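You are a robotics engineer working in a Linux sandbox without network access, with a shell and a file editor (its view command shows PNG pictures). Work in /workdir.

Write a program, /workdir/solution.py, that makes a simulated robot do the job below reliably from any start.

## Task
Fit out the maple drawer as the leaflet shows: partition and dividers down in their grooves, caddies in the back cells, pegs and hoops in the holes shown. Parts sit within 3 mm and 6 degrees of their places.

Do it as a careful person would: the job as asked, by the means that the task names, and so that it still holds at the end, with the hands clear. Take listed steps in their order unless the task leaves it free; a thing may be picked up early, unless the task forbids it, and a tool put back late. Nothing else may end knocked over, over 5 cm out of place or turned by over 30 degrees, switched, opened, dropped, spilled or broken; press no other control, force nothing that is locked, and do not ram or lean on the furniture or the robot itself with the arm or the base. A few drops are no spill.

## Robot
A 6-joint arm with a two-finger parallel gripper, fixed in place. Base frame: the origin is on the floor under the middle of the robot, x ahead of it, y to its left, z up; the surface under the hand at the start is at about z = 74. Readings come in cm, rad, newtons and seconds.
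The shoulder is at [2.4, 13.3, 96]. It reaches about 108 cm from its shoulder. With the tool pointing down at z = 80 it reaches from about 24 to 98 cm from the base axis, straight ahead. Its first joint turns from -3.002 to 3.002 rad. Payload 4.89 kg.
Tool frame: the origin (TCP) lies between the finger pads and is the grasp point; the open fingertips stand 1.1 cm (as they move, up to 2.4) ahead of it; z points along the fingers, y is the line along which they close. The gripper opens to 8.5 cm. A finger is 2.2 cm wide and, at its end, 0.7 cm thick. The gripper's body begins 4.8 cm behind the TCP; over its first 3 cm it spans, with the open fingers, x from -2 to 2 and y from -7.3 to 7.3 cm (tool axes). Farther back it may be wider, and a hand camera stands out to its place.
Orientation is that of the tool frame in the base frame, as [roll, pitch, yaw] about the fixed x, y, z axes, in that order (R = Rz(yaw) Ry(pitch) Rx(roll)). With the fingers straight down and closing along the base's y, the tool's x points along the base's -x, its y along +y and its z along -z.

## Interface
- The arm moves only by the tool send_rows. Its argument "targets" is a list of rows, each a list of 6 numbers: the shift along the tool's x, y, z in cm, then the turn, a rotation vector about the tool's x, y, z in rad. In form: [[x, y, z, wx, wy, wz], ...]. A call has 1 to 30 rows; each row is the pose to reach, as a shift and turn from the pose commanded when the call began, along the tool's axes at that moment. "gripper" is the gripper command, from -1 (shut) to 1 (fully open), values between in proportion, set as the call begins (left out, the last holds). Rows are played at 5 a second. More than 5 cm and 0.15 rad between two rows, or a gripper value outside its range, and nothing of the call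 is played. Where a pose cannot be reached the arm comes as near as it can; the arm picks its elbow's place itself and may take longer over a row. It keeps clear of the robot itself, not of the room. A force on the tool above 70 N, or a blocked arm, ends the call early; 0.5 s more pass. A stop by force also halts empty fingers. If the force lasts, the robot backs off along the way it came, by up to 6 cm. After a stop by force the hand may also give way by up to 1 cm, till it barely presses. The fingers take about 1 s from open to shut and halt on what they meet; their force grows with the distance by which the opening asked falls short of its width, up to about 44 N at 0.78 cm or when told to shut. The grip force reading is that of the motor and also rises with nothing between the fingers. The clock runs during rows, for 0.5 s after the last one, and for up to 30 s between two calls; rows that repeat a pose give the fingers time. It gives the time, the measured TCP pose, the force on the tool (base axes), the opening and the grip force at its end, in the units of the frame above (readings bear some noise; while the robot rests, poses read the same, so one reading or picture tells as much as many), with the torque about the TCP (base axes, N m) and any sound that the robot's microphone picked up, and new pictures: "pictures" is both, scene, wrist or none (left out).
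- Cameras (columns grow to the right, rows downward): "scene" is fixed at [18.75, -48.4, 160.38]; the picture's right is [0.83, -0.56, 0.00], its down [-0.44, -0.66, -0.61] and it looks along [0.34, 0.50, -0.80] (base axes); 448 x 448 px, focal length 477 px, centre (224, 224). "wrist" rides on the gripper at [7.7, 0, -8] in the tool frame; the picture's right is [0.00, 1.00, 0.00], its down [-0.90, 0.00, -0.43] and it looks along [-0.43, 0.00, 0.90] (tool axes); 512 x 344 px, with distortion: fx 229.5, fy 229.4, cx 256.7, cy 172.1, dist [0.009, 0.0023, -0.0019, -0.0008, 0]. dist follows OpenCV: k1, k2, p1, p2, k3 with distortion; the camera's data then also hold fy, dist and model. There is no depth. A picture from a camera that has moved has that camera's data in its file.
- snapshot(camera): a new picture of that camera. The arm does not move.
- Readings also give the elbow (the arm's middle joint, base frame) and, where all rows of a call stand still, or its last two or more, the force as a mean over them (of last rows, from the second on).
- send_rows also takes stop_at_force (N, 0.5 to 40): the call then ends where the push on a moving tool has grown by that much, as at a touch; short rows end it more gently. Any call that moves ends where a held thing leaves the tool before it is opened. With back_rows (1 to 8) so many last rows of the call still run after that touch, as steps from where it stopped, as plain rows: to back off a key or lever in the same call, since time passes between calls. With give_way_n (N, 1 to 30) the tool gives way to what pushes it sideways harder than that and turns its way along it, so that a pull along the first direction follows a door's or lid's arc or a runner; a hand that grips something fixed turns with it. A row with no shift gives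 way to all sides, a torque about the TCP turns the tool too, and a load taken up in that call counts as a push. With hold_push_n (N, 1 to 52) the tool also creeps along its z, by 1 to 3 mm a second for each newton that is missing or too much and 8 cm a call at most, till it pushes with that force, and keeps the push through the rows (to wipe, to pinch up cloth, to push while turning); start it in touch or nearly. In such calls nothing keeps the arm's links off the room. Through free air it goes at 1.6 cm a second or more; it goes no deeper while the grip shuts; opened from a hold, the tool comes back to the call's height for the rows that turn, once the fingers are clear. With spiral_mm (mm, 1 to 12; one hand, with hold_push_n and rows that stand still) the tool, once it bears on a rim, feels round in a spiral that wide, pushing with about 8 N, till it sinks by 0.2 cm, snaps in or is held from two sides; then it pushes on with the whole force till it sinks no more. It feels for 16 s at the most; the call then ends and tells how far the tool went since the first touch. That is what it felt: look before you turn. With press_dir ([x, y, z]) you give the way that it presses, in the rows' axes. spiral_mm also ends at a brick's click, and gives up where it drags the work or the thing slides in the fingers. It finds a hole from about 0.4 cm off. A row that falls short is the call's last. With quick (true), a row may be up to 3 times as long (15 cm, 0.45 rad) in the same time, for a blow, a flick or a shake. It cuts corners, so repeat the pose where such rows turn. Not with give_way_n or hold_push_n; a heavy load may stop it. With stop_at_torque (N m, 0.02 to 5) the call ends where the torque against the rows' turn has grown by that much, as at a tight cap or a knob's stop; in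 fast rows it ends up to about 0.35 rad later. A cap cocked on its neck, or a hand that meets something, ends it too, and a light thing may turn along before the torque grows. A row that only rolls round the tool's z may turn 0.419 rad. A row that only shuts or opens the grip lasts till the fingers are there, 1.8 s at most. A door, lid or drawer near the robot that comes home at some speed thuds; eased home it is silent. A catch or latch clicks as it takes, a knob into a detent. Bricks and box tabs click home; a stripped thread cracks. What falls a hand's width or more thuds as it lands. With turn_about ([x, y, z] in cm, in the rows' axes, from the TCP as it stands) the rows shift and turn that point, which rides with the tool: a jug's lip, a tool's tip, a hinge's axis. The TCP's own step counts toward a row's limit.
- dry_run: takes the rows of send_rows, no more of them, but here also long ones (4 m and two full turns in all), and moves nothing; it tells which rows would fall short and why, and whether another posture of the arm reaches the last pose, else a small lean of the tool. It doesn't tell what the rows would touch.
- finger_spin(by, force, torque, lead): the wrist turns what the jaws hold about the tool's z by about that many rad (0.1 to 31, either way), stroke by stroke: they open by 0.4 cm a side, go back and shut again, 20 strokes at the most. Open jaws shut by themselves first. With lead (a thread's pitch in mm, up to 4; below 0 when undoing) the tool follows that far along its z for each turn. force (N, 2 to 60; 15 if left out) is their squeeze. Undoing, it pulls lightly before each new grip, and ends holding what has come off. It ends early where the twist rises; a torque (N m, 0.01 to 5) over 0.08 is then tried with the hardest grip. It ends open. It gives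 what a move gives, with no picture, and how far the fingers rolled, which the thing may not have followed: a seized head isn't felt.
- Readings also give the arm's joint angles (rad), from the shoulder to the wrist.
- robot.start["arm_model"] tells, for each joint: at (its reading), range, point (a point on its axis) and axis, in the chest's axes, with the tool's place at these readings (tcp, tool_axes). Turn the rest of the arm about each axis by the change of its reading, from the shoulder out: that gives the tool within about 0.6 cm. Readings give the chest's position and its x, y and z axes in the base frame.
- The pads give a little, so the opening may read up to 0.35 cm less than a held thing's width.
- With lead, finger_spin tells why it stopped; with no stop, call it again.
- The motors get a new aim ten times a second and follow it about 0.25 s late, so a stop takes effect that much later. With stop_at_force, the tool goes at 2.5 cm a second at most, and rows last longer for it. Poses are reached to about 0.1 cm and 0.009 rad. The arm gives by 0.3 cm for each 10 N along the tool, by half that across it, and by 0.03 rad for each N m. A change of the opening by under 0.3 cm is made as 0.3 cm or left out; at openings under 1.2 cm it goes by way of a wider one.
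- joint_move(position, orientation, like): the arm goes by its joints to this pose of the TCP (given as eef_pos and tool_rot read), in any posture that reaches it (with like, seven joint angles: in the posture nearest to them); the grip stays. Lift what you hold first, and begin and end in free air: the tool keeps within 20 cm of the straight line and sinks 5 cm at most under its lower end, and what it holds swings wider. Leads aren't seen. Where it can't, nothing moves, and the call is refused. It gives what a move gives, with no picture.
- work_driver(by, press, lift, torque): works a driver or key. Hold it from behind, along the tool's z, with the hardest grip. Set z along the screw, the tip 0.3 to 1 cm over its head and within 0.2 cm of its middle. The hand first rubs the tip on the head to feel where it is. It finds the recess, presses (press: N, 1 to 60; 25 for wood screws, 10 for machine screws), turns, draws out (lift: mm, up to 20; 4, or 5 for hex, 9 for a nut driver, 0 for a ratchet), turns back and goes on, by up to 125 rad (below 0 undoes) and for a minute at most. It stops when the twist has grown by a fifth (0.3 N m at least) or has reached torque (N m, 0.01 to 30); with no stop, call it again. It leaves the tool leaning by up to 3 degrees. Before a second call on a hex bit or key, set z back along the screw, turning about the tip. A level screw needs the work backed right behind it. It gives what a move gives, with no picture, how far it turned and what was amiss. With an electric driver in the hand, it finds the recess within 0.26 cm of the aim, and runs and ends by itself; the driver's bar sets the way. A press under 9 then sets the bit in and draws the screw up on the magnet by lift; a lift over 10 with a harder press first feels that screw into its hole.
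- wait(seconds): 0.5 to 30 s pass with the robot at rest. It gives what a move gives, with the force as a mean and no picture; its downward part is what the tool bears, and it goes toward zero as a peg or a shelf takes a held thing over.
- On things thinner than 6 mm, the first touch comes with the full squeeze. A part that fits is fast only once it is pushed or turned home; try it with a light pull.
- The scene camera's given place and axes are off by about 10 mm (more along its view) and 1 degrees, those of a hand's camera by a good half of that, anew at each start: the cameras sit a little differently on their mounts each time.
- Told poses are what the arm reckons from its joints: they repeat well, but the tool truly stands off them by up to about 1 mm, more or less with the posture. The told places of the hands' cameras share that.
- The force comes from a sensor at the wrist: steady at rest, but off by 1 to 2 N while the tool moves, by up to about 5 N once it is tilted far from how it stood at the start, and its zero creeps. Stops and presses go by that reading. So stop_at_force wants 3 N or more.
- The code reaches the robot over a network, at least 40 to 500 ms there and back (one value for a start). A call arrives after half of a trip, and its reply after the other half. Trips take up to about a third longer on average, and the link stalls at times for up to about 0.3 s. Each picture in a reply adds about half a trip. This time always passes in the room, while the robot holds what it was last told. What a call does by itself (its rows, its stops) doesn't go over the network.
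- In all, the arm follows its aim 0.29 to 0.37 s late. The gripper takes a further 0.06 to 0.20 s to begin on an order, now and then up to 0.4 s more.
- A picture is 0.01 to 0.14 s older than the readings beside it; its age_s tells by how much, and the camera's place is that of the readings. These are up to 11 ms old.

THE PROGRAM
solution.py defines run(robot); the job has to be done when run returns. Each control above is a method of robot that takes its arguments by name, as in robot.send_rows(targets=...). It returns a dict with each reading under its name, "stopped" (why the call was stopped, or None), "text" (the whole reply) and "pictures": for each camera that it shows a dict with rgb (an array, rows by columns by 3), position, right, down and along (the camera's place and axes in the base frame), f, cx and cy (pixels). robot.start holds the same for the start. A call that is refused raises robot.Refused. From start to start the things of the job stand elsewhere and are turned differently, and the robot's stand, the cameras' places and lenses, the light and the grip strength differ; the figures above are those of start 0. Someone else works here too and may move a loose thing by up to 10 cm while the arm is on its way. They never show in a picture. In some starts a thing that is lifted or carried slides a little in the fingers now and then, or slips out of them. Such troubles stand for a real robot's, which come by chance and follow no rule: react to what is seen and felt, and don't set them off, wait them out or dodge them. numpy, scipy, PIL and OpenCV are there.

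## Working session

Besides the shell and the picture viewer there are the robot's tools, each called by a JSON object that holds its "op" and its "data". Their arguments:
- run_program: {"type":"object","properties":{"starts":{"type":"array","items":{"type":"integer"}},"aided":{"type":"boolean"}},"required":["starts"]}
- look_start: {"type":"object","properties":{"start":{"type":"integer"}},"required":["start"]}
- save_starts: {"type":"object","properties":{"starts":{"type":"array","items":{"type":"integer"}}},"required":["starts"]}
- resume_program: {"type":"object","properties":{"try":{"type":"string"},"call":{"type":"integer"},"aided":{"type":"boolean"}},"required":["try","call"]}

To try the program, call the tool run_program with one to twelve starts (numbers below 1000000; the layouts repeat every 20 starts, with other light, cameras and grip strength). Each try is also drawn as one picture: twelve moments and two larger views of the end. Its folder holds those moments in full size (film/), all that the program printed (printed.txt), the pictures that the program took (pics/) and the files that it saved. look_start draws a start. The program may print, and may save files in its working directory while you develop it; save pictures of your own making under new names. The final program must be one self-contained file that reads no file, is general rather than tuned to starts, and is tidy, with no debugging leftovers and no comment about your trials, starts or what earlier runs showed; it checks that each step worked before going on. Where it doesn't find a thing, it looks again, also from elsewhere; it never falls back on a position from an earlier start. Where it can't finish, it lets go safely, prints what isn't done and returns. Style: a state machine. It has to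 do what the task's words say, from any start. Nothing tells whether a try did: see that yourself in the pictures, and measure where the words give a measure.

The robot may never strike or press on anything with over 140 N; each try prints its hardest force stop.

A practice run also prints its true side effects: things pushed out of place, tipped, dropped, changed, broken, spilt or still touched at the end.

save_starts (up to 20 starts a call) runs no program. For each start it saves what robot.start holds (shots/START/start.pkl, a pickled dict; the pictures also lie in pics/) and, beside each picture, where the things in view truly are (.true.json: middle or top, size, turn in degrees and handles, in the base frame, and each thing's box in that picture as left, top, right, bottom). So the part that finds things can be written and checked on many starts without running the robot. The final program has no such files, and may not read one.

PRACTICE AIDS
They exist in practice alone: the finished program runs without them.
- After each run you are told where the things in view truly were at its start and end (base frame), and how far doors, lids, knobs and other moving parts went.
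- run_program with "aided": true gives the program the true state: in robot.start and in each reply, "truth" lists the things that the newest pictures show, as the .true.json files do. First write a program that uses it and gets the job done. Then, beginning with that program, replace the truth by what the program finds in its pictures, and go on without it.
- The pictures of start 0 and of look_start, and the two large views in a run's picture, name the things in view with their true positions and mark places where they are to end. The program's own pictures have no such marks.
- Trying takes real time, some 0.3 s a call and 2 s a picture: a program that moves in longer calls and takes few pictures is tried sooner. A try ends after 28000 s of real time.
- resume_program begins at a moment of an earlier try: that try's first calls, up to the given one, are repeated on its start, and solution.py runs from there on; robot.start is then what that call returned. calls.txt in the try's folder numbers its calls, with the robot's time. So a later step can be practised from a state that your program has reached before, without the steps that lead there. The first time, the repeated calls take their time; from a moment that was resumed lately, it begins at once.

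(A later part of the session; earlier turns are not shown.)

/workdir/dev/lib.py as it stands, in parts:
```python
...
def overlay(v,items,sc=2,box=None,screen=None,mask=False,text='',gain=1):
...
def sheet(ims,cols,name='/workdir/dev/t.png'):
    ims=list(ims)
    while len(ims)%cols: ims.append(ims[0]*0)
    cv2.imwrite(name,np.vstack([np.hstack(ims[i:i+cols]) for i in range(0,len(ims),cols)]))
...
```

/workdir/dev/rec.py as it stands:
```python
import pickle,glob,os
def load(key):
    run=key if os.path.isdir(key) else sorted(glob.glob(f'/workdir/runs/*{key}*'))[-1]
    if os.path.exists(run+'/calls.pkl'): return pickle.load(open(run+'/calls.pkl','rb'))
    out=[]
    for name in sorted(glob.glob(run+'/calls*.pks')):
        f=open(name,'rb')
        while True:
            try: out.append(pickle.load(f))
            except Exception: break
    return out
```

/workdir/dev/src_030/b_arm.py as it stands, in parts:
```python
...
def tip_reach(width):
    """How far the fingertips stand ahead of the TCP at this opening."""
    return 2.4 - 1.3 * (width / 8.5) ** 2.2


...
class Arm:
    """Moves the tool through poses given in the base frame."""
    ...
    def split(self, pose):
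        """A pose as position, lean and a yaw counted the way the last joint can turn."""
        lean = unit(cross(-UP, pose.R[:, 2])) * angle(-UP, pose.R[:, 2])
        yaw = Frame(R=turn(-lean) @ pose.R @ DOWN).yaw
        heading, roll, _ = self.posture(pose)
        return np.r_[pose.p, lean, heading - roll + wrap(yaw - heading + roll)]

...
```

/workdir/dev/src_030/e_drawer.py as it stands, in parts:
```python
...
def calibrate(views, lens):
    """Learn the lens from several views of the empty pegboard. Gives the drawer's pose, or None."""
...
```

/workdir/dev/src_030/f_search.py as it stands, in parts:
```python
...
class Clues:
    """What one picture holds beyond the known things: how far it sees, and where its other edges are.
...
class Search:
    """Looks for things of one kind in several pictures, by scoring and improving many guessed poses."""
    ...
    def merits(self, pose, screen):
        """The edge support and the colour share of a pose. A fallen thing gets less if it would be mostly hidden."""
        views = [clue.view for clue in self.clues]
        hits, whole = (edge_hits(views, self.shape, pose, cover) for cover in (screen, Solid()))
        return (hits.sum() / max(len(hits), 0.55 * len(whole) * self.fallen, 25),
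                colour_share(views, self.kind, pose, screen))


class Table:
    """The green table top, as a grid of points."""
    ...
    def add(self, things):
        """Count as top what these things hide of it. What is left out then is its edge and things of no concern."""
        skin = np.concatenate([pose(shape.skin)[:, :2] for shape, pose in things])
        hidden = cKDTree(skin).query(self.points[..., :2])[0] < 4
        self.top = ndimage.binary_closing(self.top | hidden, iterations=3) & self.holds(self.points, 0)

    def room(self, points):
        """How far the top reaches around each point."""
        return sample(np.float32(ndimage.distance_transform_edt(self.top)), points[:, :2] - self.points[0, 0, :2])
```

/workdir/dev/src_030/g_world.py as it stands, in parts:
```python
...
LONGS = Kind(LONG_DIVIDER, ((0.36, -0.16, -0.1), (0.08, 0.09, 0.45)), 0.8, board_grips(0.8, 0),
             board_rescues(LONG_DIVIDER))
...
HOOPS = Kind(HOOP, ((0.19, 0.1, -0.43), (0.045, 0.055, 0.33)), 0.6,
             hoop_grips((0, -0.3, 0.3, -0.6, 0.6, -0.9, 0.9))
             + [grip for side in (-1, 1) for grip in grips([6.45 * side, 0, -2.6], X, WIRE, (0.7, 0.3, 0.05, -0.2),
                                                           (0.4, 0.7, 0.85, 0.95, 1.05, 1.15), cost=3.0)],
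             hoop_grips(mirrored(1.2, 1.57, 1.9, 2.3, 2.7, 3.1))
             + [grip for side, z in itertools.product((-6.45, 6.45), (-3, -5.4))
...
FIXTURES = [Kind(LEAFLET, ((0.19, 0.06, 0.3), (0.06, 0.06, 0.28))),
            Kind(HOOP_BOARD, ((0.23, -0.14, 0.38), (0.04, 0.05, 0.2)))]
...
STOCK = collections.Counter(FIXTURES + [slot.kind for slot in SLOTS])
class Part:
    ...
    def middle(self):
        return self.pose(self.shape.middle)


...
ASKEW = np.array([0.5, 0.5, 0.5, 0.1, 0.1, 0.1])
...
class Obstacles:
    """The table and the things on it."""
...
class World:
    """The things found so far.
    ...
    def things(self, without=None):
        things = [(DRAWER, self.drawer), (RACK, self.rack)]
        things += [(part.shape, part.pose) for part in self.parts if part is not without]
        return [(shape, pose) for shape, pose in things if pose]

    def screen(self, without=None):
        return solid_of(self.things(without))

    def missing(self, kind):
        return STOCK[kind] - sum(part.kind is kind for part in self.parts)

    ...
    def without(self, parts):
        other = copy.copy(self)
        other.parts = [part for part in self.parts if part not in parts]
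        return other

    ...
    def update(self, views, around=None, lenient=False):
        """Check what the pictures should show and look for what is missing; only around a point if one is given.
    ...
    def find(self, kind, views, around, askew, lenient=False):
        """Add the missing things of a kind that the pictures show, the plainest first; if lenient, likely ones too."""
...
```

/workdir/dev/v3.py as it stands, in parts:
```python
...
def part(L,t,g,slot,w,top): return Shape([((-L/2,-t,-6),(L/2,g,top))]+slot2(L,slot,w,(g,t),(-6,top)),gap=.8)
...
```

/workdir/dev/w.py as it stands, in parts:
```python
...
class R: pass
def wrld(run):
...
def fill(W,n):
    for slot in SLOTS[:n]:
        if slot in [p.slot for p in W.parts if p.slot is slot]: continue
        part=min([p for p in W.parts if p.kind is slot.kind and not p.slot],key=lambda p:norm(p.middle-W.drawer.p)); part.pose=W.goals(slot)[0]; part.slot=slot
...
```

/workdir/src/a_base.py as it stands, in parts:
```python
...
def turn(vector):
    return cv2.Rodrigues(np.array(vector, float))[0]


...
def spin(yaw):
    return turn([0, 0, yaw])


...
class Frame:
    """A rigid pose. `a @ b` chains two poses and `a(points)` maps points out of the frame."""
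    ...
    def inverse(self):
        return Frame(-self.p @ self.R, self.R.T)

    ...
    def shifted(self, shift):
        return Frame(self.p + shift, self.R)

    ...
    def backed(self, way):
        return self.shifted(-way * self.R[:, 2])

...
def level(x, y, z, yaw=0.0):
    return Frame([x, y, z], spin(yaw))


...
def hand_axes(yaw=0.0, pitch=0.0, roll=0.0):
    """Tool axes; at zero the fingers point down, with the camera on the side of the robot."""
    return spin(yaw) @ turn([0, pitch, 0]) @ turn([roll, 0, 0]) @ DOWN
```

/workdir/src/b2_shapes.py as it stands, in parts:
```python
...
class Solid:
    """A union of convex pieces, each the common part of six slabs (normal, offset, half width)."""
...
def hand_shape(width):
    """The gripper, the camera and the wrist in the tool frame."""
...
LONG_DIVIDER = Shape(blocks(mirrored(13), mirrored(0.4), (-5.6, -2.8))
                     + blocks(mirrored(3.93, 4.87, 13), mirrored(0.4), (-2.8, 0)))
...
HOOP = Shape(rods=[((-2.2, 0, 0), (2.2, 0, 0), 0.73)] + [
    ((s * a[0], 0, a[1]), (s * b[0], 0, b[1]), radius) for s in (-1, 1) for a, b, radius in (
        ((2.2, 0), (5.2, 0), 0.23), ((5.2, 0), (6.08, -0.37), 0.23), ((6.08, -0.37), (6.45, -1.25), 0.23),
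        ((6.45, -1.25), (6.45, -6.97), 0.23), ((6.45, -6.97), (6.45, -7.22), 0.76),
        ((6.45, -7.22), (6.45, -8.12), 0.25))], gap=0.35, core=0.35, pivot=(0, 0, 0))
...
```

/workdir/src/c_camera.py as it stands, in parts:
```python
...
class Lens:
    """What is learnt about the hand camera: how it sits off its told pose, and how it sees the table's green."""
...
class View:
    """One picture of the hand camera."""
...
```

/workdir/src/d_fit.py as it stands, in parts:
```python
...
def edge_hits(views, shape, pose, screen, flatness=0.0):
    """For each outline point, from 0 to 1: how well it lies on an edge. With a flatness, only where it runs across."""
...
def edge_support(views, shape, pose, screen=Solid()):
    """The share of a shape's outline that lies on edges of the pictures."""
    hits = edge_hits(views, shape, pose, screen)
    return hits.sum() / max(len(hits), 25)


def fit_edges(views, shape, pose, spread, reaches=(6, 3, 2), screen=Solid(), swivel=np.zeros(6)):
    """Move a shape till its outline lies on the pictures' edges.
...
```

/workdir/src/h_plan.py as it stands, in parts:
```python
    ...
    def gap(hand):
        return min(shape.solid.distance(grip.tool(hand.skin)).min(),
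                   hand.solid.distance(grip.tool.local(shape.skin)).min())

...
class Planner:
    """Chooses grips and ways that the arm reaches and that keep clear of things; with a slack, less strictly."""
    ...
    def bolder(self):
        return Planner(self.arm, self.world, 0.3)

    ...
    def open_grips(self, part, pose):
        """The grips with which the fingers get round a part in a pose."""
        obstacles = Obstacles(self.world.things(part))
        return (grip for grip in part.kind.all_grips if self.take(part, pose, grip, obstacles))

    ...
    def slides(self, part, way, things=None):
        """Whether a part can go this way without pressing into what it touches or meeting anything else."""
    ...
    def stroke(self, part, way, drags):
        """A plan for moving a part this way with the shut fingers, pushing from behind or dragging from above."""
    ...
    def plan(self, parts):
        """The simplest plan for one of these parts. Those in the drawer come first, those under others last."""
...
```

View /workdir/runs/030_start222/film.png

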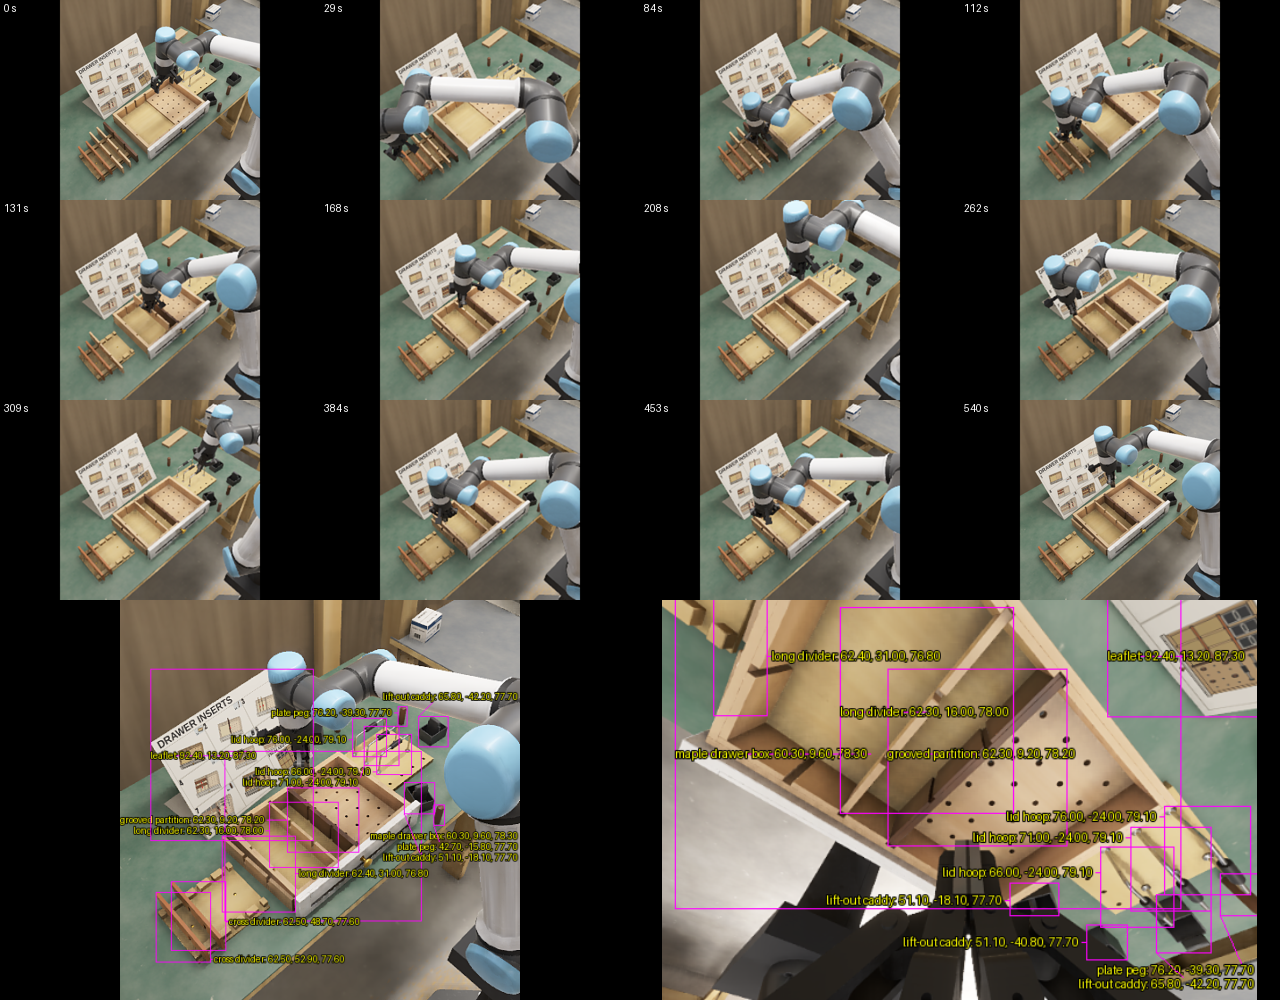

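View /workdir/runs/030_start228/film.png

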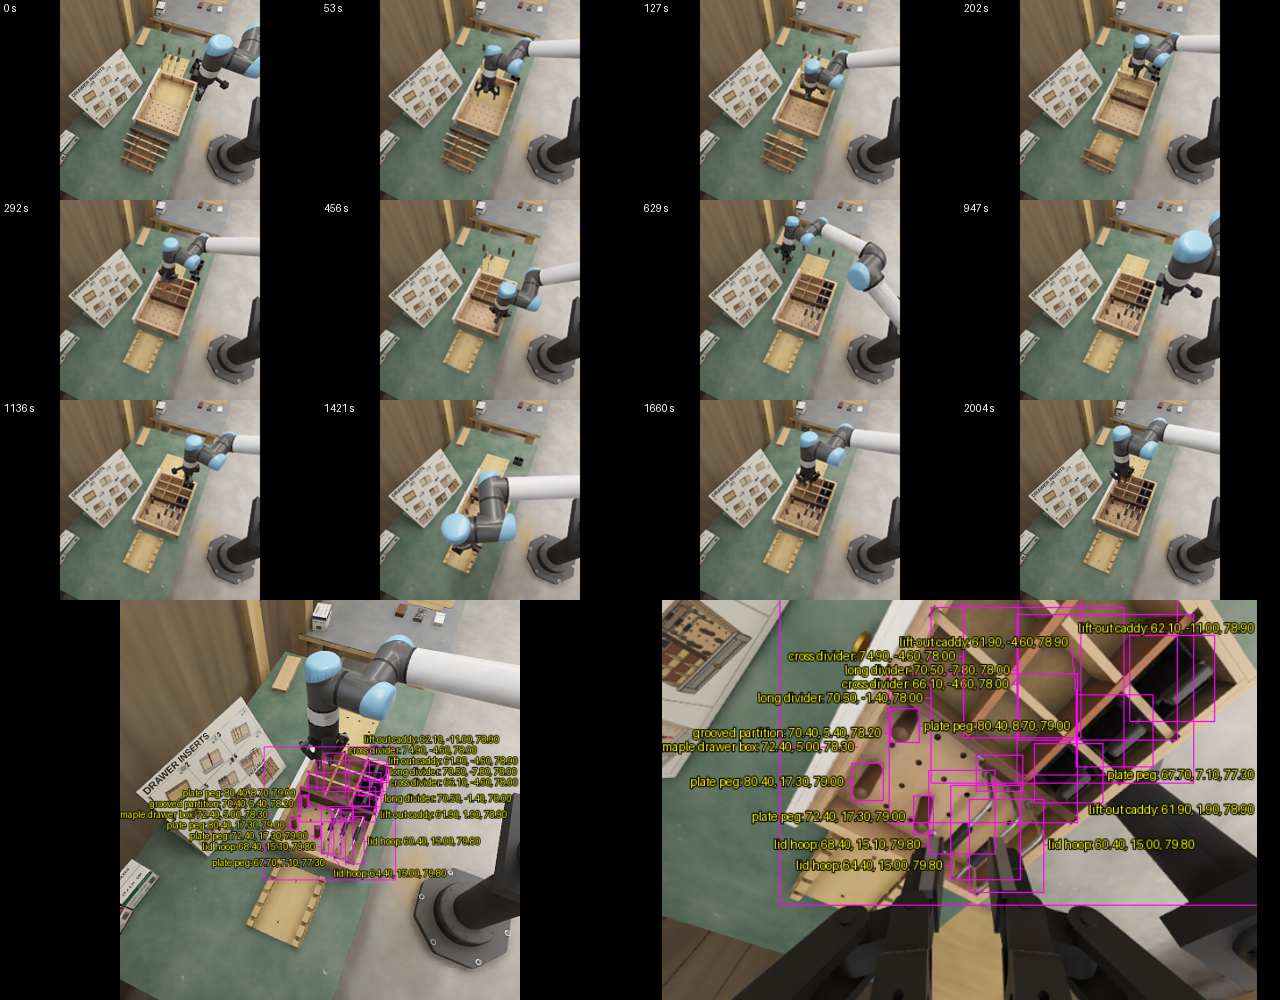

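```bash
cd /workdir/dev; cat rp.py; cat lib.py; cat devlog.py; cat sim.py | head -80; cat vw.py; ls -la ../runs/030_start222 | head -20
```

```text
from sim import *
lib.LOG=open('/dev/null','w')
def state(run,n,p,R_):
    W,P=wrld(run); W.berths+=[(HOOP,q.pose@Frame(HOOP.foot)) for q in W.parts if q.kind is HOOPS]; fill(W,n); slot=SLOTS[n]
    part=min([q for q in W.parts if q.kind is slot.kind and not q.slot],key=lambda q:norm(q.middle-W.drawer.p))
    part.pose=part.kind.squared(Frame(p,R_)); part.views=[1]; P.arm.aim=Frame(part.middle+22*UP,hand_axes(0.5))
    return W,P,part,slot
def lean(t): return '%.2f'%angle(t.R[:,2],-UP)
def where(W,part): return '%s %s'%(W.drawer.local(part.middle).round(1),part.pose.R[2].round(1))
def recover(W,P,main,slot,steps=14):
    out=[]; seen=0
    for step in range(steps):
        if W.seated(main.pose,W.next_slot(main)): return True,out+['seated']
        first=W.empty_slots()[0]
        k=main.kind if W.in_drawer(main) else first.kind; parts=[q for q in W.parts if q.kind is k and not q.slot]
        pl=P.plan(parts)
        if not pl: return False,out+['NONE']
        part=pl.part; tag='' if part is main else '<%s>'%nm(part); sl=W.next_slot(part); seen+=part is main
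        if isinstance(pl,Shove):
            w=(pl.end.p-pl.start.p)*[1,1,0]; w=w-1.2*unit(w)*(not pl.drags); w=w/2 if part.kind is PEGS and pl.drags else w
            for k in range(6): part.pose=fall(W,part,part.pose.shifted(w/6+0.05*UP),T=0.3)
            part.pose=part.kind.squared(part.pose); out.append('shove%s %s'%(w[:2].round(),where(W,part)))
        else:
            aside=pl.aside; hold=pl.grip.tool.inverse()
            c_,e=P.place(part,hold,pl.grip.width,aside or W.goals(sl)); part.pose=e@hold; P.arm.aim=e; part.slot=None if aside else sl; part.views=[]
            (part is main or aside) and out.append(tag+'%s w%.1f c%.1f %s>%s'%('aside' if aside else 'direct',pl.grip.width,pl.cost,lean(pl.pick),lean(e))+(' '+where(W,part) if aside else ''))
            if not aside and part is main: return True,out
            part.pose=part.kind.squared(part.pose)
        if seen>5: break
    return False,out+['LOOP']
if __name__=='__main__':
    S=pickle.load(open('cache/drops%s.pkl'%sys.argv[1],'rb')); sel=sys.argv[2]
    idx=eval(sel,dict(S=S,range=range,len=len))
    for i in idx:
        W,P,part,slot=state(*S[i]); t=time.time(); w0=where(W,part); ok,out=recover(W,P,part,slot)
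        print('ok ' if ok else 'BAD',i,S[i][0][-3:],S[i][1],nm(part),w0,'|',' | '.join(out),'t%.0f'%(time.time()-t),flush=True)
import sys,glob,os,warnings; sys.path[:0]=['/workdir/dev']
from rec import load
for _f in ('a_base','b_arm','b2_shapes','c_camera','d_fit','e_drawer','f_search','g_world','h_plan','i_job'):
    if 1: exec(compile(open(os.environ.get('SRC','/workdir/src')+f'/{_f}.py').read(),_f+'.py','exec'))
exec(open('/workdir/dev/devlog.py').read()); LOG=sys.stdout
np.set_printoptions(precision=2,suppress=True,linewidth=200)
H24=np.array([[(i-2.5)*4.0,(1.5-j)*4.3,0] for i in range(6) for j in range(4)])
def calib(C):
    mount=np.zeros(6); b=[t for t in C[1][2]['truth'] if 'drawer' in t['name']][0]
    D=level(*b["centre"][:2],76.2,np.radians(b["yaw"]+90))@level(1.9,-10.05,0)
    idx=[i for i in range(45) if C[i][2].get('pictures') and C[i][3]=='partition:carry']
    V=[View(C[i][2],mount) for i in [1,2,3,4,5,6]+idx[:1]]; S=[dark_spots(v.rgb) for v in V]
    for gate in (1.6,.5,.4):
        G=D(H24); obs=[]
        for v,sp in zip(V,S):
            d=norm(G[:,None]-v.on_plane(sp[:,:2],D.p[2])[None]); m=np.where(d.min(1)<gate)[0]; obs.append((m,sp[d.argmin(1)[m],:2]))
        def res(x):
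            mount[:]=x[4:]; G=level(*x[:4])(H24); return np.concatenate([(v.project(G[m])-h).ravel() for v,(m,h) in zip(V,obs)])
        x=least_squares(res,np.r_[D.p,D.yaw,mount],loss='soft_l1',f_scale=.3).x; res(x); D=level(*x[:4])
    return mount,D
def overlay(v,items,sc=2,box=None,screen=None,mask=False,text='',gain=1):
    im=np.clip(v.rgb[:,:,::-1]*float(gain),0,255).astype(np.uint8)
    im=cv2.resize(im,None,fx=sc,fy=sc,interpolation=cv2.INTER_CUBIC)
    if mask:
        cs,_=cv2.findContours(cv2.resize(v.free,None,fx=sc,fy=sc,interpolation=0),cv2.RETR_LIST,cv2.CHAIN_APPROX_NONE); cv2.drawContours(im,cs,-1,(255,0,255),1)
    for k,(sh,p) in enumerate(items):
        _,px,_=seen_outline(v,sh,p,screen or Solid())
        for q in px: cv2.circle(im,tuple(np.round(((q+.5)*sc-.5)*8).astype(int).tolist()),8,[(0,255,0),(0,255,255),(255,255,0)][k%3],-1,cv2.LINE_AA,3)
    if box is not None:
        x,y,w,h=[int(b*sc) for b in box]; im=cv2.copyMakeBorder(im,h,h,w,w,0)[y+h:y+2*h,x+w:x+2*w].copy()
    cv2.putText(im,text,(3,14),0,.45,(0,255,255),1)
    return im
def sheet(ims,cols,name='/workdir/dev/t.png'):
    ims=list(ims)
    while len(ims)%cols: ims.append(ims[0]*0)
    cv2.imwrite(name,np.vstack([np.hstack(ims[i:i+cols]) for i in range(0,len(ims),cols)]))
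def tpose(t):
    n=t['name']; y=np.radians(t['yaw']); c=t['centre']
    if 'peg' in n and t['tilt']>45: return Frame(c,spin(y+np.pi/2)@turn([0,np.pi/2,0]))@Frame([0,0,3.75])
    return level(c[0],c[1],t['foot_top_z'][1]-0.72*('hoop' in n),y)
def tshape(t):
    n=t['name']
    for k,s in (('partition',PARTITION),('long',LONG_DIVIDER),('cross',CROSS_DIVIDER),('caddy',CADDY),('hoop',HOOP),('peg',PEG)):
        if k in n: return s


# ---- development only
np.set_printoptions(precision=2, suppress=True, linewidth=250)
LOG = None
TRUTH = {}
def log(*a):
    global LOG
    LOG = LOG or open("log.txt", "w")
    print(*a, file=LOG, flush=True)
def nm(part):
    return {PARTITIONS: "partition", LONGS: "long", CROSSES: "cross", CADDIES: "caddy", HOOPS: "hoop", PEGS: "peg", FIXTURES[0]: "leaflet", FIXTURES[1]: "board"}[part.kind]
def set_truth(reply):
    T = reply.get("truth", [])
    T = T["things"] if isinstance(T, dict) else T
    for t in T:
        TRUTH[(t["name"], tuple(t["centre"]))] = reply["clock"]
def terr(part, pose):
    p = pose(part.shape.middle)
    c = [(np.array(k[1]), t) for k, t in TRUTH.items() if nm(part) in k[0]]
    return p - min(c, key=lambda e: norm(e[0] - p) - 0.01 * e[1])[0] if c else np.zeros(3)
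from w import *
def points_of(shape):
    P=[shape.skin,shape.edges[0]]
    for line,axis,r in shape.rods:
        a,b=across(axis); P+=[line+r*(a*np.cos(t)+b*np.sin(t)) for t in np.arange(8)*np.pi/4]
    P=np.concatenate(P); return P[scattered(P,min(len(P),500))]
PTS={}
def fall(W,part,pose,v=(0,0,0),w=(0,0,0),mu=0.5,T=1.2):
    sh=part.shape
    if sh not in PTS:
        c=sh.middle+sh.size*np.random.default_rng(0).uniform(-.5,.5,(40000,3)); c=c[sh.solid.distance(c)<0]; com=c.mean(0); d=c-com
        PTS[sh]=(points_of(sh)-com,com,np.eye(3)*(d**2).sum(1).mean()-d.T@d/len(d))
    P,com,I=PTS[sh]; Ii=np.linalg.inv(I); x=pose(com); Rm=pose.R.copy(); v=np.array(v,float); w=np.array(w,float)
    S=solid_of(W.things(part)); S=S+Solid([[[0,0,1,64,10]]*6]); dt=4e-4; still=0
    for it in range(int(T/dt)):
        r=P@Rm.T
        if it%10==0:
            N=S.near(x,norm(sh.size)/2+2); g=N.gaps(r+x); lim=0.15+10*dt*(norm(v)+8*norm(w))
            pi,qi=np.nonzero(g<lim); sl=N.slabs[pi].astype(float)
        F=np.array([0,0,-981.]); M=np.zeros(3)
        if len(pi):
            rr=r[qi]; h=np.einsum('nij,nj->ni',sl[...,:3],rr+x)-sl[...,3]; e=np.abs(h)-sl[...,4]; k=e.argmax(1); a=np.arange(len(k)); d=-e[a,k]; m=d>0
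            if m.any():
                n=(sl[a,k,:3]*np.sign(h[a,k])[:,None])[m]; rr=rr[m]; d=d[m]; u=v+np.cross(w,rr); un=(u*n).sum(1); ut=u-un[:,None]*n
                fn=np.maximum(3e5*d-350*un,0)/max(1,len(d)/2); s=norm(ut)
                f=fn[:,None]*n-ut*np.minimum(mu*fn/(s+1e-6),600/len(d))[:,None]
                F+=f.sum(0); M=np.cross(rr,f).sum(0); w*=1-3*dt
        v+=F*dt; w+=Rm@Ii@Rm.T@(M-np.cross(w,Rm@I@Rm.T@w))*dt; x=x+v*dt; Rm=turn(w*dt)@Rm
        still=still+1 if norm(v)+5*norm(w)<2.5 else 0
        if still>150: break
    return Frame(x-Rm@com,Rm)
def sample_drop(W,P,part,slot,rng):
    """A rest pose after slipping somewhere on the way."""
    goal=nearest(W.goals(slot),part.pose); home=part.pose; u=rng.uniform()
    f=0 if u<0.25 else 1 if u>0.9 else rng.uniform(); end=goal.raised(part.kind.entry+2.5)
    top_=max(end.p[2],83.5+part.shape.size[2]); z=rng.uniform(home.p[2]+1,top_) if f==0 else rng.uniform(end.p[2]-1.3,top_) if f==1 else top_
    yaw=home.yaw+f*wrap(goal.yaw-home.yaw); p=home.p*(1-f)+goal.p*f
    pose=level(p[0]+rng.normal()*.15,p[1]+rng.normal()*.15,z,yaw)@Frame(R=turn(rng.normal(size=3)*.04))
    v=unit((goal.p-home.p)*[1,1,0])*rng.uniform(5,22)*(0<f<1)
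    return fall(W,part,pose,v,rng.normal(size=3)*1.0,mu=rng.uniform(.35,.8))
if __name__=='__main__':
    lib.LOG=open('/dev/null','w'); rng=np.random.default_rng(int(sys.argv[1])); out=[]
    for run in sys.argv[2:]:
        for n in (5,6,7,8,9,10,11,12,13,14):
            W,P=wrld(run); fill(W,n); slot=SLOTS[n]; t=time.time()
            part=min([p for p in W.parts if p.kind is slot.kind and not p.slot],key=lambda p:norm(p.middle-W.drawer.p))
            for k in range(2):
                q=sample_drop(W,P,part,slot,rng); out.append((run,n,q.p,q.R))
                print(run,n,nm(part),W.drawer.local(q(part.shape.middle)),q.R[2],'%.1f'%(time.time()-t),flush=True)
    pickle.dump(out,open('cache/drops%s.pkl'%sys.argv[1],'wb'))
from lib import *
import functools
@functools.lru_cache(None)
def views(run):
    C=load(run); lens=Lens(); Vs=[]; last=C[0][2]
    for i,(n,k,r,t) in enumerate(C):
        if n=='send_rows' and 'clock' in r: last=r
        if 'wrist' in (r.get('pictures') or {}) and n!='start':
            v=View({**last,**r},lens); v.i,v.tag,v.t,v.truth=i,t,last['clock'],r.get('truth'); Vs.append(v)
    D=calibrate([v for v in Vs if v.tag in ('survey','calib')],lens)
    return Vs,D
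def at(run,t):
    Vs,D=views(run); return min(Vs,key=lambda v:abs(v.t-t))
def filled(D,n=15):
    W=World(); W.drawer=D
    for s in SLOTS[:n]:
        p=Part(s.kind,D@s.pose); p.slot=s; W.parts.append(p)
    return W
total 1492
drwxr-xr-x   4 agent agent    4096 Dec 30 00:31 .
drwxr-xr-x 192 agent agent    4096 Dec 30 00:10 ..
-rw-r--r--   1 agent agent    5175 Jan  1  1970 calls.txt
drwxr-xr-x   2 agent agent    4096 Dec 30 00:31 film
-rw-r--r--   1 agent agent 1372977 Jan  1  1970 film.png
drwxr-xr-x   2 agent agent   12288 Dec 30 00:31 pics
-rw-r--r--   1 agent agent     138 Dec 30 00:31 printed.txt
-rw-r--r--   1 agent agent  112871 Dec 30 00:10 solution.py
```

```bash
cd /workdir/dev; cat w.py; cat rec.py; ls ../runs/030_start222/pics | head -4; cat ../runs/030_start222/pics/$(ls ../runs/030_start222/pics | grep json | sed -n 30p); echo; cat tail.py; cat set_s.py
```

```text
from vw import *
import pickle,lib,time
class R: pass
def wrld(run):
    f=f'/workdir/dev/cache/{run}.pkl'; K=list(STOCK); os.makedirs('/workdir/dev/cache',exist_ok=True)
    if not os.path.exists(f):
        Vs,D=views(run); V=[v for v in Vs if v.tag in ('survey','calib')]; W=World(); W.lens=V[0].lens; W.drawer=D; W.table=Table(V); W.update(V[:9])
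        st=dict(load(run)[0][2]); st.pop('pictures',None)
        pickle.dump(([(K.index(p.kind),p.pose.p,p.pose.R) for p in W.parts],D.p,D.R,W.table.__dict__,st,W.lens.__dict__),open(f,'wb')); views.cache_clear()
    ps,p,R_,tb,st,ln=pickle.load(open(f,'rb')); W=World(); W.drawer=Frame(p,R_); W.table=Table.__new__(Table); W.table.__dict__=tb; W.lens.__dict__=ln
    W.parts=[Part(K[k],Frame(p,R_)) for k,p,R_ in ps]; W.find_rack(); W.table.add(W.things()); r=R(); r.start=st
    return W,Planner(Arm(r),W)
RUNS={s%20:'019_start%d'%s for s in range(124,136)}
def fill(W,n):
    for slot in SLOTS[:n]:
        if slot in [p.slot for p in W.parts if p.slot is slot]: continue
        part=min([p for p in W.parts if p.kind is slot.kind and not p.slot],key=lambda p:norm(p.middle-W.drawer.p)); part.pose=W.goals(slot)[0]; part.slot=slot
def top(W,extra=(),name='/workdir/dev/t.png',sc=6):
    im=np.full((145*sc,110*sc,3),255,np.uint8); P=lambda p:(int((p[0]-20)*sc),int((80-p[1])*sc))
    for q in W.table.points[W.table.top]: cv2.circle(im,P(q),sc//2,(220,245,220),-1)
    for k,(sh,po) in enumerate(W.things()+list(extra)):
        for q in po(sh.skin): cv2.circle(im,P(q),1,(0,0,255) if k>=len(W.things()) else (int(np.clip((q[2]-74)*25,0,255)),0,0),-1)
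    for x in range(20,130,10): cv2.putText(im,str(x),(P((x,0))[0],12),0,.4,(0,0,0))
    for y in range(-60,80,10): cv2.putText(im,str(y),(0,P((0,y))[1]),0,.4,(0,0,0))
    if name: cv2.imwrite(name,im)
    return im
if __name__=='__main__':
    lib.LOG=open('/dev/null','w')
    for run in sys.argv[1:]:
        t=time.time(); W,P=wrld(run); print(run,len(W.parts),W.drawer.p,'%.2f'%W.drawer.yaw,'%.0f'%(time.time()-t),flush=True)
import pickle,glob,os
def load(key):
    run=key if os.path.isdir(key) else sorted(glob.glob(f'/workdir/runs/*{key}*'))[-1]
    if os.path.exists(run+'/calls.pkl'): return pickle.load(open(run+'/calls.pkl','rb'))
    out=[]
    for name in sorted(glob.glob(run+'/calls*.pks')):
        f=open(name,'rb')
        while True:
            try: out.append(pickle.load(f))
            except Exception: break
    return out
000_scene.json
000_scene.png
000_wrist.json
000_wrist.png
{"position": [55.12, 16.53, 105.95], "right": [-0.8431, 0.5377, -0.0018], "down": [0.4551, 0.7153, 0.5302], "along": [0.2864, 0.4463, -0.8479], "f": 229.5, "cx": 256.7, "cy": 172.1, "fy": 229.4, "dist": [0.009, 0.0023, -0.0019, -0.0008, 0], "model": "radial", "age_s": 0.045}


# ---- development only
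import pickle, time, traceback
class Recorder:
    def __init__(s, robot):
        s._r = robot; s.start = robot.start; s.Refused = robot.Refused; s.tag = ""; s.n = -1
        s.k = 0; s.f = open("calls0.pks", "wb"); s.put("start", {}, robot.start)
    def put(s, name, kw, r):
        if s.f.tell() > 3e7: s.k += 1; s.f = open("calls%d.pks" % s.k, "wb")
        s.n += 1; pickle.dump((name, kw, r, s.tag), s.f); s.f.flush()
    def __getattr__(s, name):
        f = getattr(s._r, name)
        def call(**kw):
            try:
                r = f(**kw)
            except Exception as e:
                s.put(name, kw, {"refused": str(e)}); raise
            s.put(name, kw, r); return r
        return call
_run = run
def run(robot):
    try:
        _run(Recorder(robot))
    except Exception:
        print(traceback.format_exc()[-900:])
DROP_SETS = [[5, 6, 7], [8, 9], [10], [11, 12], [13, 14]]
```

```bash
cd /workdir/dev; cat > pv.py <<'E'
# views from the saved pictures of a run without a recording
from w import *
import json
from PIL import Image
def pviews(run,width=lambda n:0.0):
    d=f'/workdir/runs/{run}'; T={int(l.split()[0]):float(l.split()[1]) for l in open(d+'/calls.txt')}
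    snaps=[int(l.split()[0]) for l in open(d+'/calls.txt') if 'snapshot' in l]
    lens=Lens(); Vs=[]; fs=sorted(f for f in glob.glob(d+'/pics/*_wrist.json') if not f.endswith('true.json'))[1:]
    CAM=Frame([7.7,0,-8],np.array([[0,1,0],[-0.9,0,-0.43],[-0.43,0,0.9]]).T); u,_,vt=np.linalg.svd(CAM.R); CAM.R=u@vt
    for k,f in enumerate(fs):
        j=json.load(open(f)); j['rgb']=np.array(Image.open(f[:-5]+'.png').convert('RGB'))
        u,_,vt=np.linalg.svd(np.array([j['right'],j['down'],j['along']]).T); tool=Frame(j['position'],u@vt)@CAM.inverse()
        v=View(dict(pictures=dict(wrist=j),width=8.5 if k<11 else width(k),eef_pos=tool.p,tool_rot=Rotation.from_matrix(tool.R).as_euler('xyz')),lens)
        v.k=k; v.call=snaps[k] if k<len(snaps) else -1; v.t=T.get(v.call,-1); v.tag=''; Vs.append(v)
    return Vs,calibrate(Vs[:11],lens)
def pworld(run,Vs,D):
    W=World(); W.lens=Vs[0].lens; W.drawer=D; W.table=Table(Vs[:11]); W.update(Vs[:9]); W.table.add(W.things())
    W.berths+=[(HOOP,q.pose@Frame(HOOP.foot)) for q in W.parts if q.kind is HOOPS]
    r=R(); r.start=pickle.load(open('/workdir/dev/cache/019_start124.pkl','rb'))[4]
    return W,Planner(Arm(r),W)
E
export OMP_NUM_THREADS=1 OPENBLAS_NUM_THREADS=1; cat > z1.py <<'E'
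from pv import *
Vs,D=pviews('030_start222'); print(len(Vs),D.p,D.yaw); print([(v.k,round(v.t)) for v in Vs if v.t>130])
ks=[v for v in Vs if 158<v.t<203]
sheet([overlay(v,[],sc=1,text='%d %.0f'%(v.k,v.t),gain=1.2) for v in ks[:9]],3)
E
python z1.py; ls cache | head -30; grep -h "shoulder\|chest" ../shots/2/*.json 2>/dev/null | head -2
```

```text
109 [62.22 -0.38 76.22] 0.0043141403901190535
[(21, 135), (22, 138), (23, 143), (24, 148), (25, 159), (26, 164), (27, 168), (28, 173), (29, 186), (30, 190), (31, 194), (32, 198), (33, 201), (34, 208), (35, 212), (36, 216), (37, 219), (38, 222), (39, 226), (40, 230), (41, 234), (42, 244), (43, 248), (44, 253), (45, 257), (46, 262), (47, 267), (48, 271), (49, 276), (50, 280), (51, 284), (52, 287), (53, 291), (54, 295), (55, 302), (56, 305), (57, 309), (58, 312), (59, 316), (60, 319), (61, 324), (62, 328), (63, 337), (64, 342), (65, 346), (66, 351), (67, 355), (68, 360), (69, 364), (70, 369), (71, 373), (72, 377), (73, 380), (74, 384), (75, 388), (76, 395), (77, 398), (78, 402), (79, 405), (80, 409), (81, 413), (82, 417), (83, 421), (84, 430), (85, 435), (86, 440), (87, 444), (88, 449), (89, 453), (90, 458), (91, 462), (92, 466), (93, 470), (94, 474), (95, 478), (96, 481), (97, 488), (98, 492), (99, 496), (100, 499), (101, 503), (102, 506), (103, 510), (104, 514), (105, 524), (106, 528), (107, 533), (108, 538)]
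009_start40.pkl
009_start41.pkl
009_start42.pkl
009_start43.pkl
009_start44.pkl
009_start45.pkl
009_start46.pkl
009_start47.pkl
015_start77.pkl
018_start121.pkl
018_start122.pkl
019_start124.pkl
019_start125.pkl
019_start126.pkl
019_start127.pkl
019_start128.pkl
019_start129.pkl
019_start130.pkl
019_start131.pkl
019_start132.pkl
019_start133.pkl
019_start134.pkl
019_start135.pkl
020_start136.pkl
020_start137.pkl
020_start138.pkl
020_start139.pkl
020_start140.pkl
020_start141.pkl
021_start142.pkl
```

View /workdir/dev/t.png

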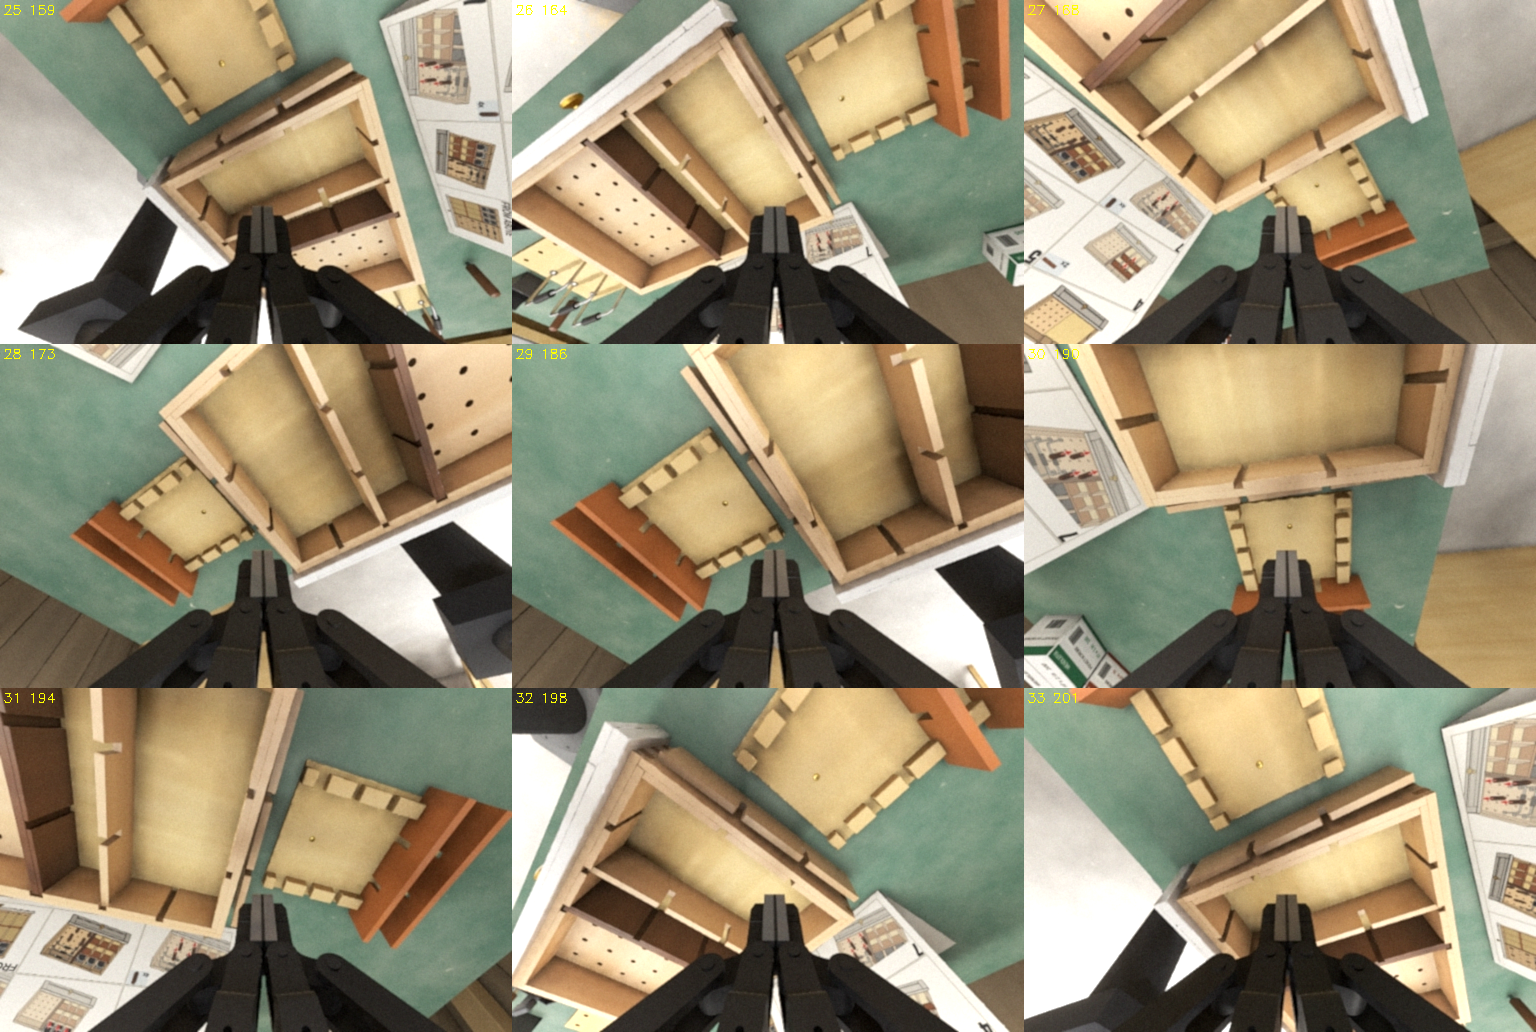

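```bash
cd /workdir/dev; export OMP_NUM_THREADS=1 OPENBLAS_NUM_THREADS=1; cat > z2.py <<'E'
from pv import *
Vs,D=pviews('030_start222'); lib.LOG=open('/dev/null','w'); W,P=pworld('',Vs,D); lib.LOG=sys.stdout
fill(W,2); part=[q for q in W.parts if q.kind is LONGS and not q.slot][0]; W.parts.remove(part)
true=level(62.4,31.0,79.6,np.radians(2))
lib.TRUTH[('long',(62.4,31.0,76.8))]=0
for vs in (Vs[25:29],Vs[29:34],Vs[42:46],Vs[46:50]):
    p=fit_edges(vs,LONG_DIVIDER,true,ASKEW,(3,2),W.screen())
    S=Search([Clues(v,W.things(),W.table) for v in vs],LONGS,True)
    print('true',p.p,S.merits(p,W.screen()),len(edge_hits(vs,LONG_DIVIDER,p,W.screen())),len(edge_hits(vs,LONG_DIVIDER,p,Solid())),edge_support(vs,LONG_DIVIDER,p,W.screen()))
    for askew in (False,True):
        W2=W.without([]); W2.lost=[]; W2.find(LONGS,vs,np.array([62,30,76.]),askew); print(askew,W2.missing(LONGS),[q.middle for q in W2.parts if q not in W.parts])
part.pose=true; W.parts.append(part); P.arm.aim=Frame([62,25,100],hand_axes(0.5))
for views_ in ([],[1]):
    part.views=views_; t=time.time(); pl=P.plan([part]); print(type(pl),time.time()-t)
    if isinstance(pl,Shove): print(pl.start.p,pl.end.p,pl.drags)
E
python z2.py
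```

```text
true [62.31 31.08 79.51] (np.float64(0.6880233548844794), np.float32(0.9751847)) 675 1044 0.6880233548844794
False 1 []
  find long True 0.57,0.89/0.4* 0.36,0.70/0.8
True 0 [array([62.31, 31.11, 77.14])]
true [62.34 31.07 79.52] (np.float64(0.7266287275100815), np.float32(0.9656133)) 950 1298 0.7266287275100815
False 1 []
  find long True 0.45,0.81/1.8* 0.43,0.86/3.5* 0.35,0.72/1.3
True 1 []
true [62.28 31.02 79.58] (np.float64(0.1683807389926451), np.float32(0.9778149)) 79 689 0.8076946967248464
False 1 []
  find long True 0.39,0.90/17.7*
True 1 []
true [62.33 31.07 79.54] (np.float64(0.7313624016511467), np.float32(0.96734846)) 752 1055 0.7313624016511467
False 1 []
  find long True 0.73,0.97/0.1* 0.55,0.81/2.0* 0.52,0.58/9.1*
True 0 [array([62.35, 31.03, 76.73])]
   chose
   chose
   chose
   chose
   chose
   chose
   chose
   chose
<class 'NoneType'> 1.1663715839385986
   chose [62.4 31.  76.8] [0. 0. 1.] False
   chose [62.4 31.  76.8] [0. 0. 1.] False
   chose [62.4 31.  76.8] [0. 0. 1.] False
   chose [62.4 31.  76.8] [0. 0. 1.] False
   chose [62.4 31.  76.8] [0. 0. 1.] False
   chose [62.4 31.  76.8] [0. 0. 1.] False
   chose [62.4 31.  76.8] [0. 0. 1.] False
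   chose [62.4 31.  76.8] [0. 0. 1.] False
<class 'NoneType'> 1.1258244514465332
```

```bash
cd /workdir/dev; export OMP_NUM_THREADS=1 OPENBLAS_NUM_THREADS=1; cat > z3.py <<'E'
from pv import *
lib.LOG=open('/dev/null','w')
f='cache/w222.pkl'; K=list(STOCK)
def saved(run):
    f=f'cache/{run}.pkl'
    if not os.path.exists(f):
        Vs,D=pviews(run); W=World(); W.lens=Vs[0].lens; W.drawer=D; W.table=Table(Vs[:11]); W.update(Vs[:9])
        st=pickle.load(open('/workdir/dev/cache/019_start124.pkl','rb'))[4]
        pickle.dump(([(K.index(p.kind),p.pose.p,p.pose.R) for p in W.parts],D.p,D.R,W.table.__dict__,st,W.lens.__dict__),open(f,'wb'))
    return wrld(run)
saved('030_start228')
W,P=saved('030_start222'); fill(W,2); part=[q for q in W.parts if q.kind is LONGS and not q.slot][0]
part.pose=level(62.35,31.05,79.6,np.radians(2)); P.arm.aim=Frame([62,25,100],hand_axes(0.5))
print([(nm(p),p.middle.round()) for p in W.parts if p.kind in FIXTURES],W.rack.p,W.table.high)
for eighth in (0,4,2,6,1,3):
    for length in (3,6,9.5):
        way=length*spin(part.pose.yaw+eighth*np.pi/4)@X
        print(eighth,length,W.table.room(part.middle[None]+way)[0]>7,P.slides(part,way),bool(P.stroke(part,way,False)),bool(P.stroke(part,way,True)),bool(P.bolder().stroke(part,way,True)),len(list(P.open_grips(part,part.pose.shifted(way)))))
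O=Obstacles(W.things(part))
for yaw in (0,np.pi/2,np.pi,-np.pi/2):
  for roll in (-.3,-.15,0,.15,.3):
    t=Frame([62.35,31.05,79.6],turn([roll,0,0])@hand_axes(yaw)).backed(tip_reach(0)); print('%.1f %.2f %.2f'%(yaw,roll,O.gap(hand_shape(0.),t)),end=' | ')
  print()
E
python z3.py
```

```text
[('leaflet', array([90., 13., 87.])), ('board', array([ 68., -24.,  75.]))] [62.4  44.56 74.  ] [112.  79.]
0 3 True True False True True 0
0 6 True False False True True 6
0 9.5 True False False True True 6
4 3 True False True True True 0
4 6 True False True True True 0
4 9.5 True False True True True 22
2 3 True False False True True 111
2 6 True False False True True 206
2 9.5 True False False True True 208
6 3 True False False False False 0
6 6 True False False False False 61
6 9.5 True False False False False 85
1 3 True False False False True 49
1 6 True False False False True 190
1 9.5 True False False False True 186
3 3 True False False False True 30
3 6 True False False False True 203
3 9.5 True False False False True 224
0.0 -0.30 0.19 | 0.0 -0.15 0.17 | 0.0 0.00 0.16 | 0.0 0.15 -0.10 | 0.0 0.30 -0.35 | 
1.6 -0.30 -0.17 | 1.6 -0.15 -0.20 | 1.6 0.00 -0.22 | 1.6 0.15 -0.39 | 1.6 0.30 -0.26 | 
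3.1 -0.30 0.19 | 3.1 -0.15 0.17 | 3.1 0.00 0.16 | 3.1 0.15 -0.10 | 3.1 0.30 -0.35 | 
-1.6 -0.30 -0.17 | -1.6 -0.15 -0.20 | -1.6 0.00 -0.22 | -1.6 0.15 -0.39 | -1.6 0.30 -0.26 | 
```

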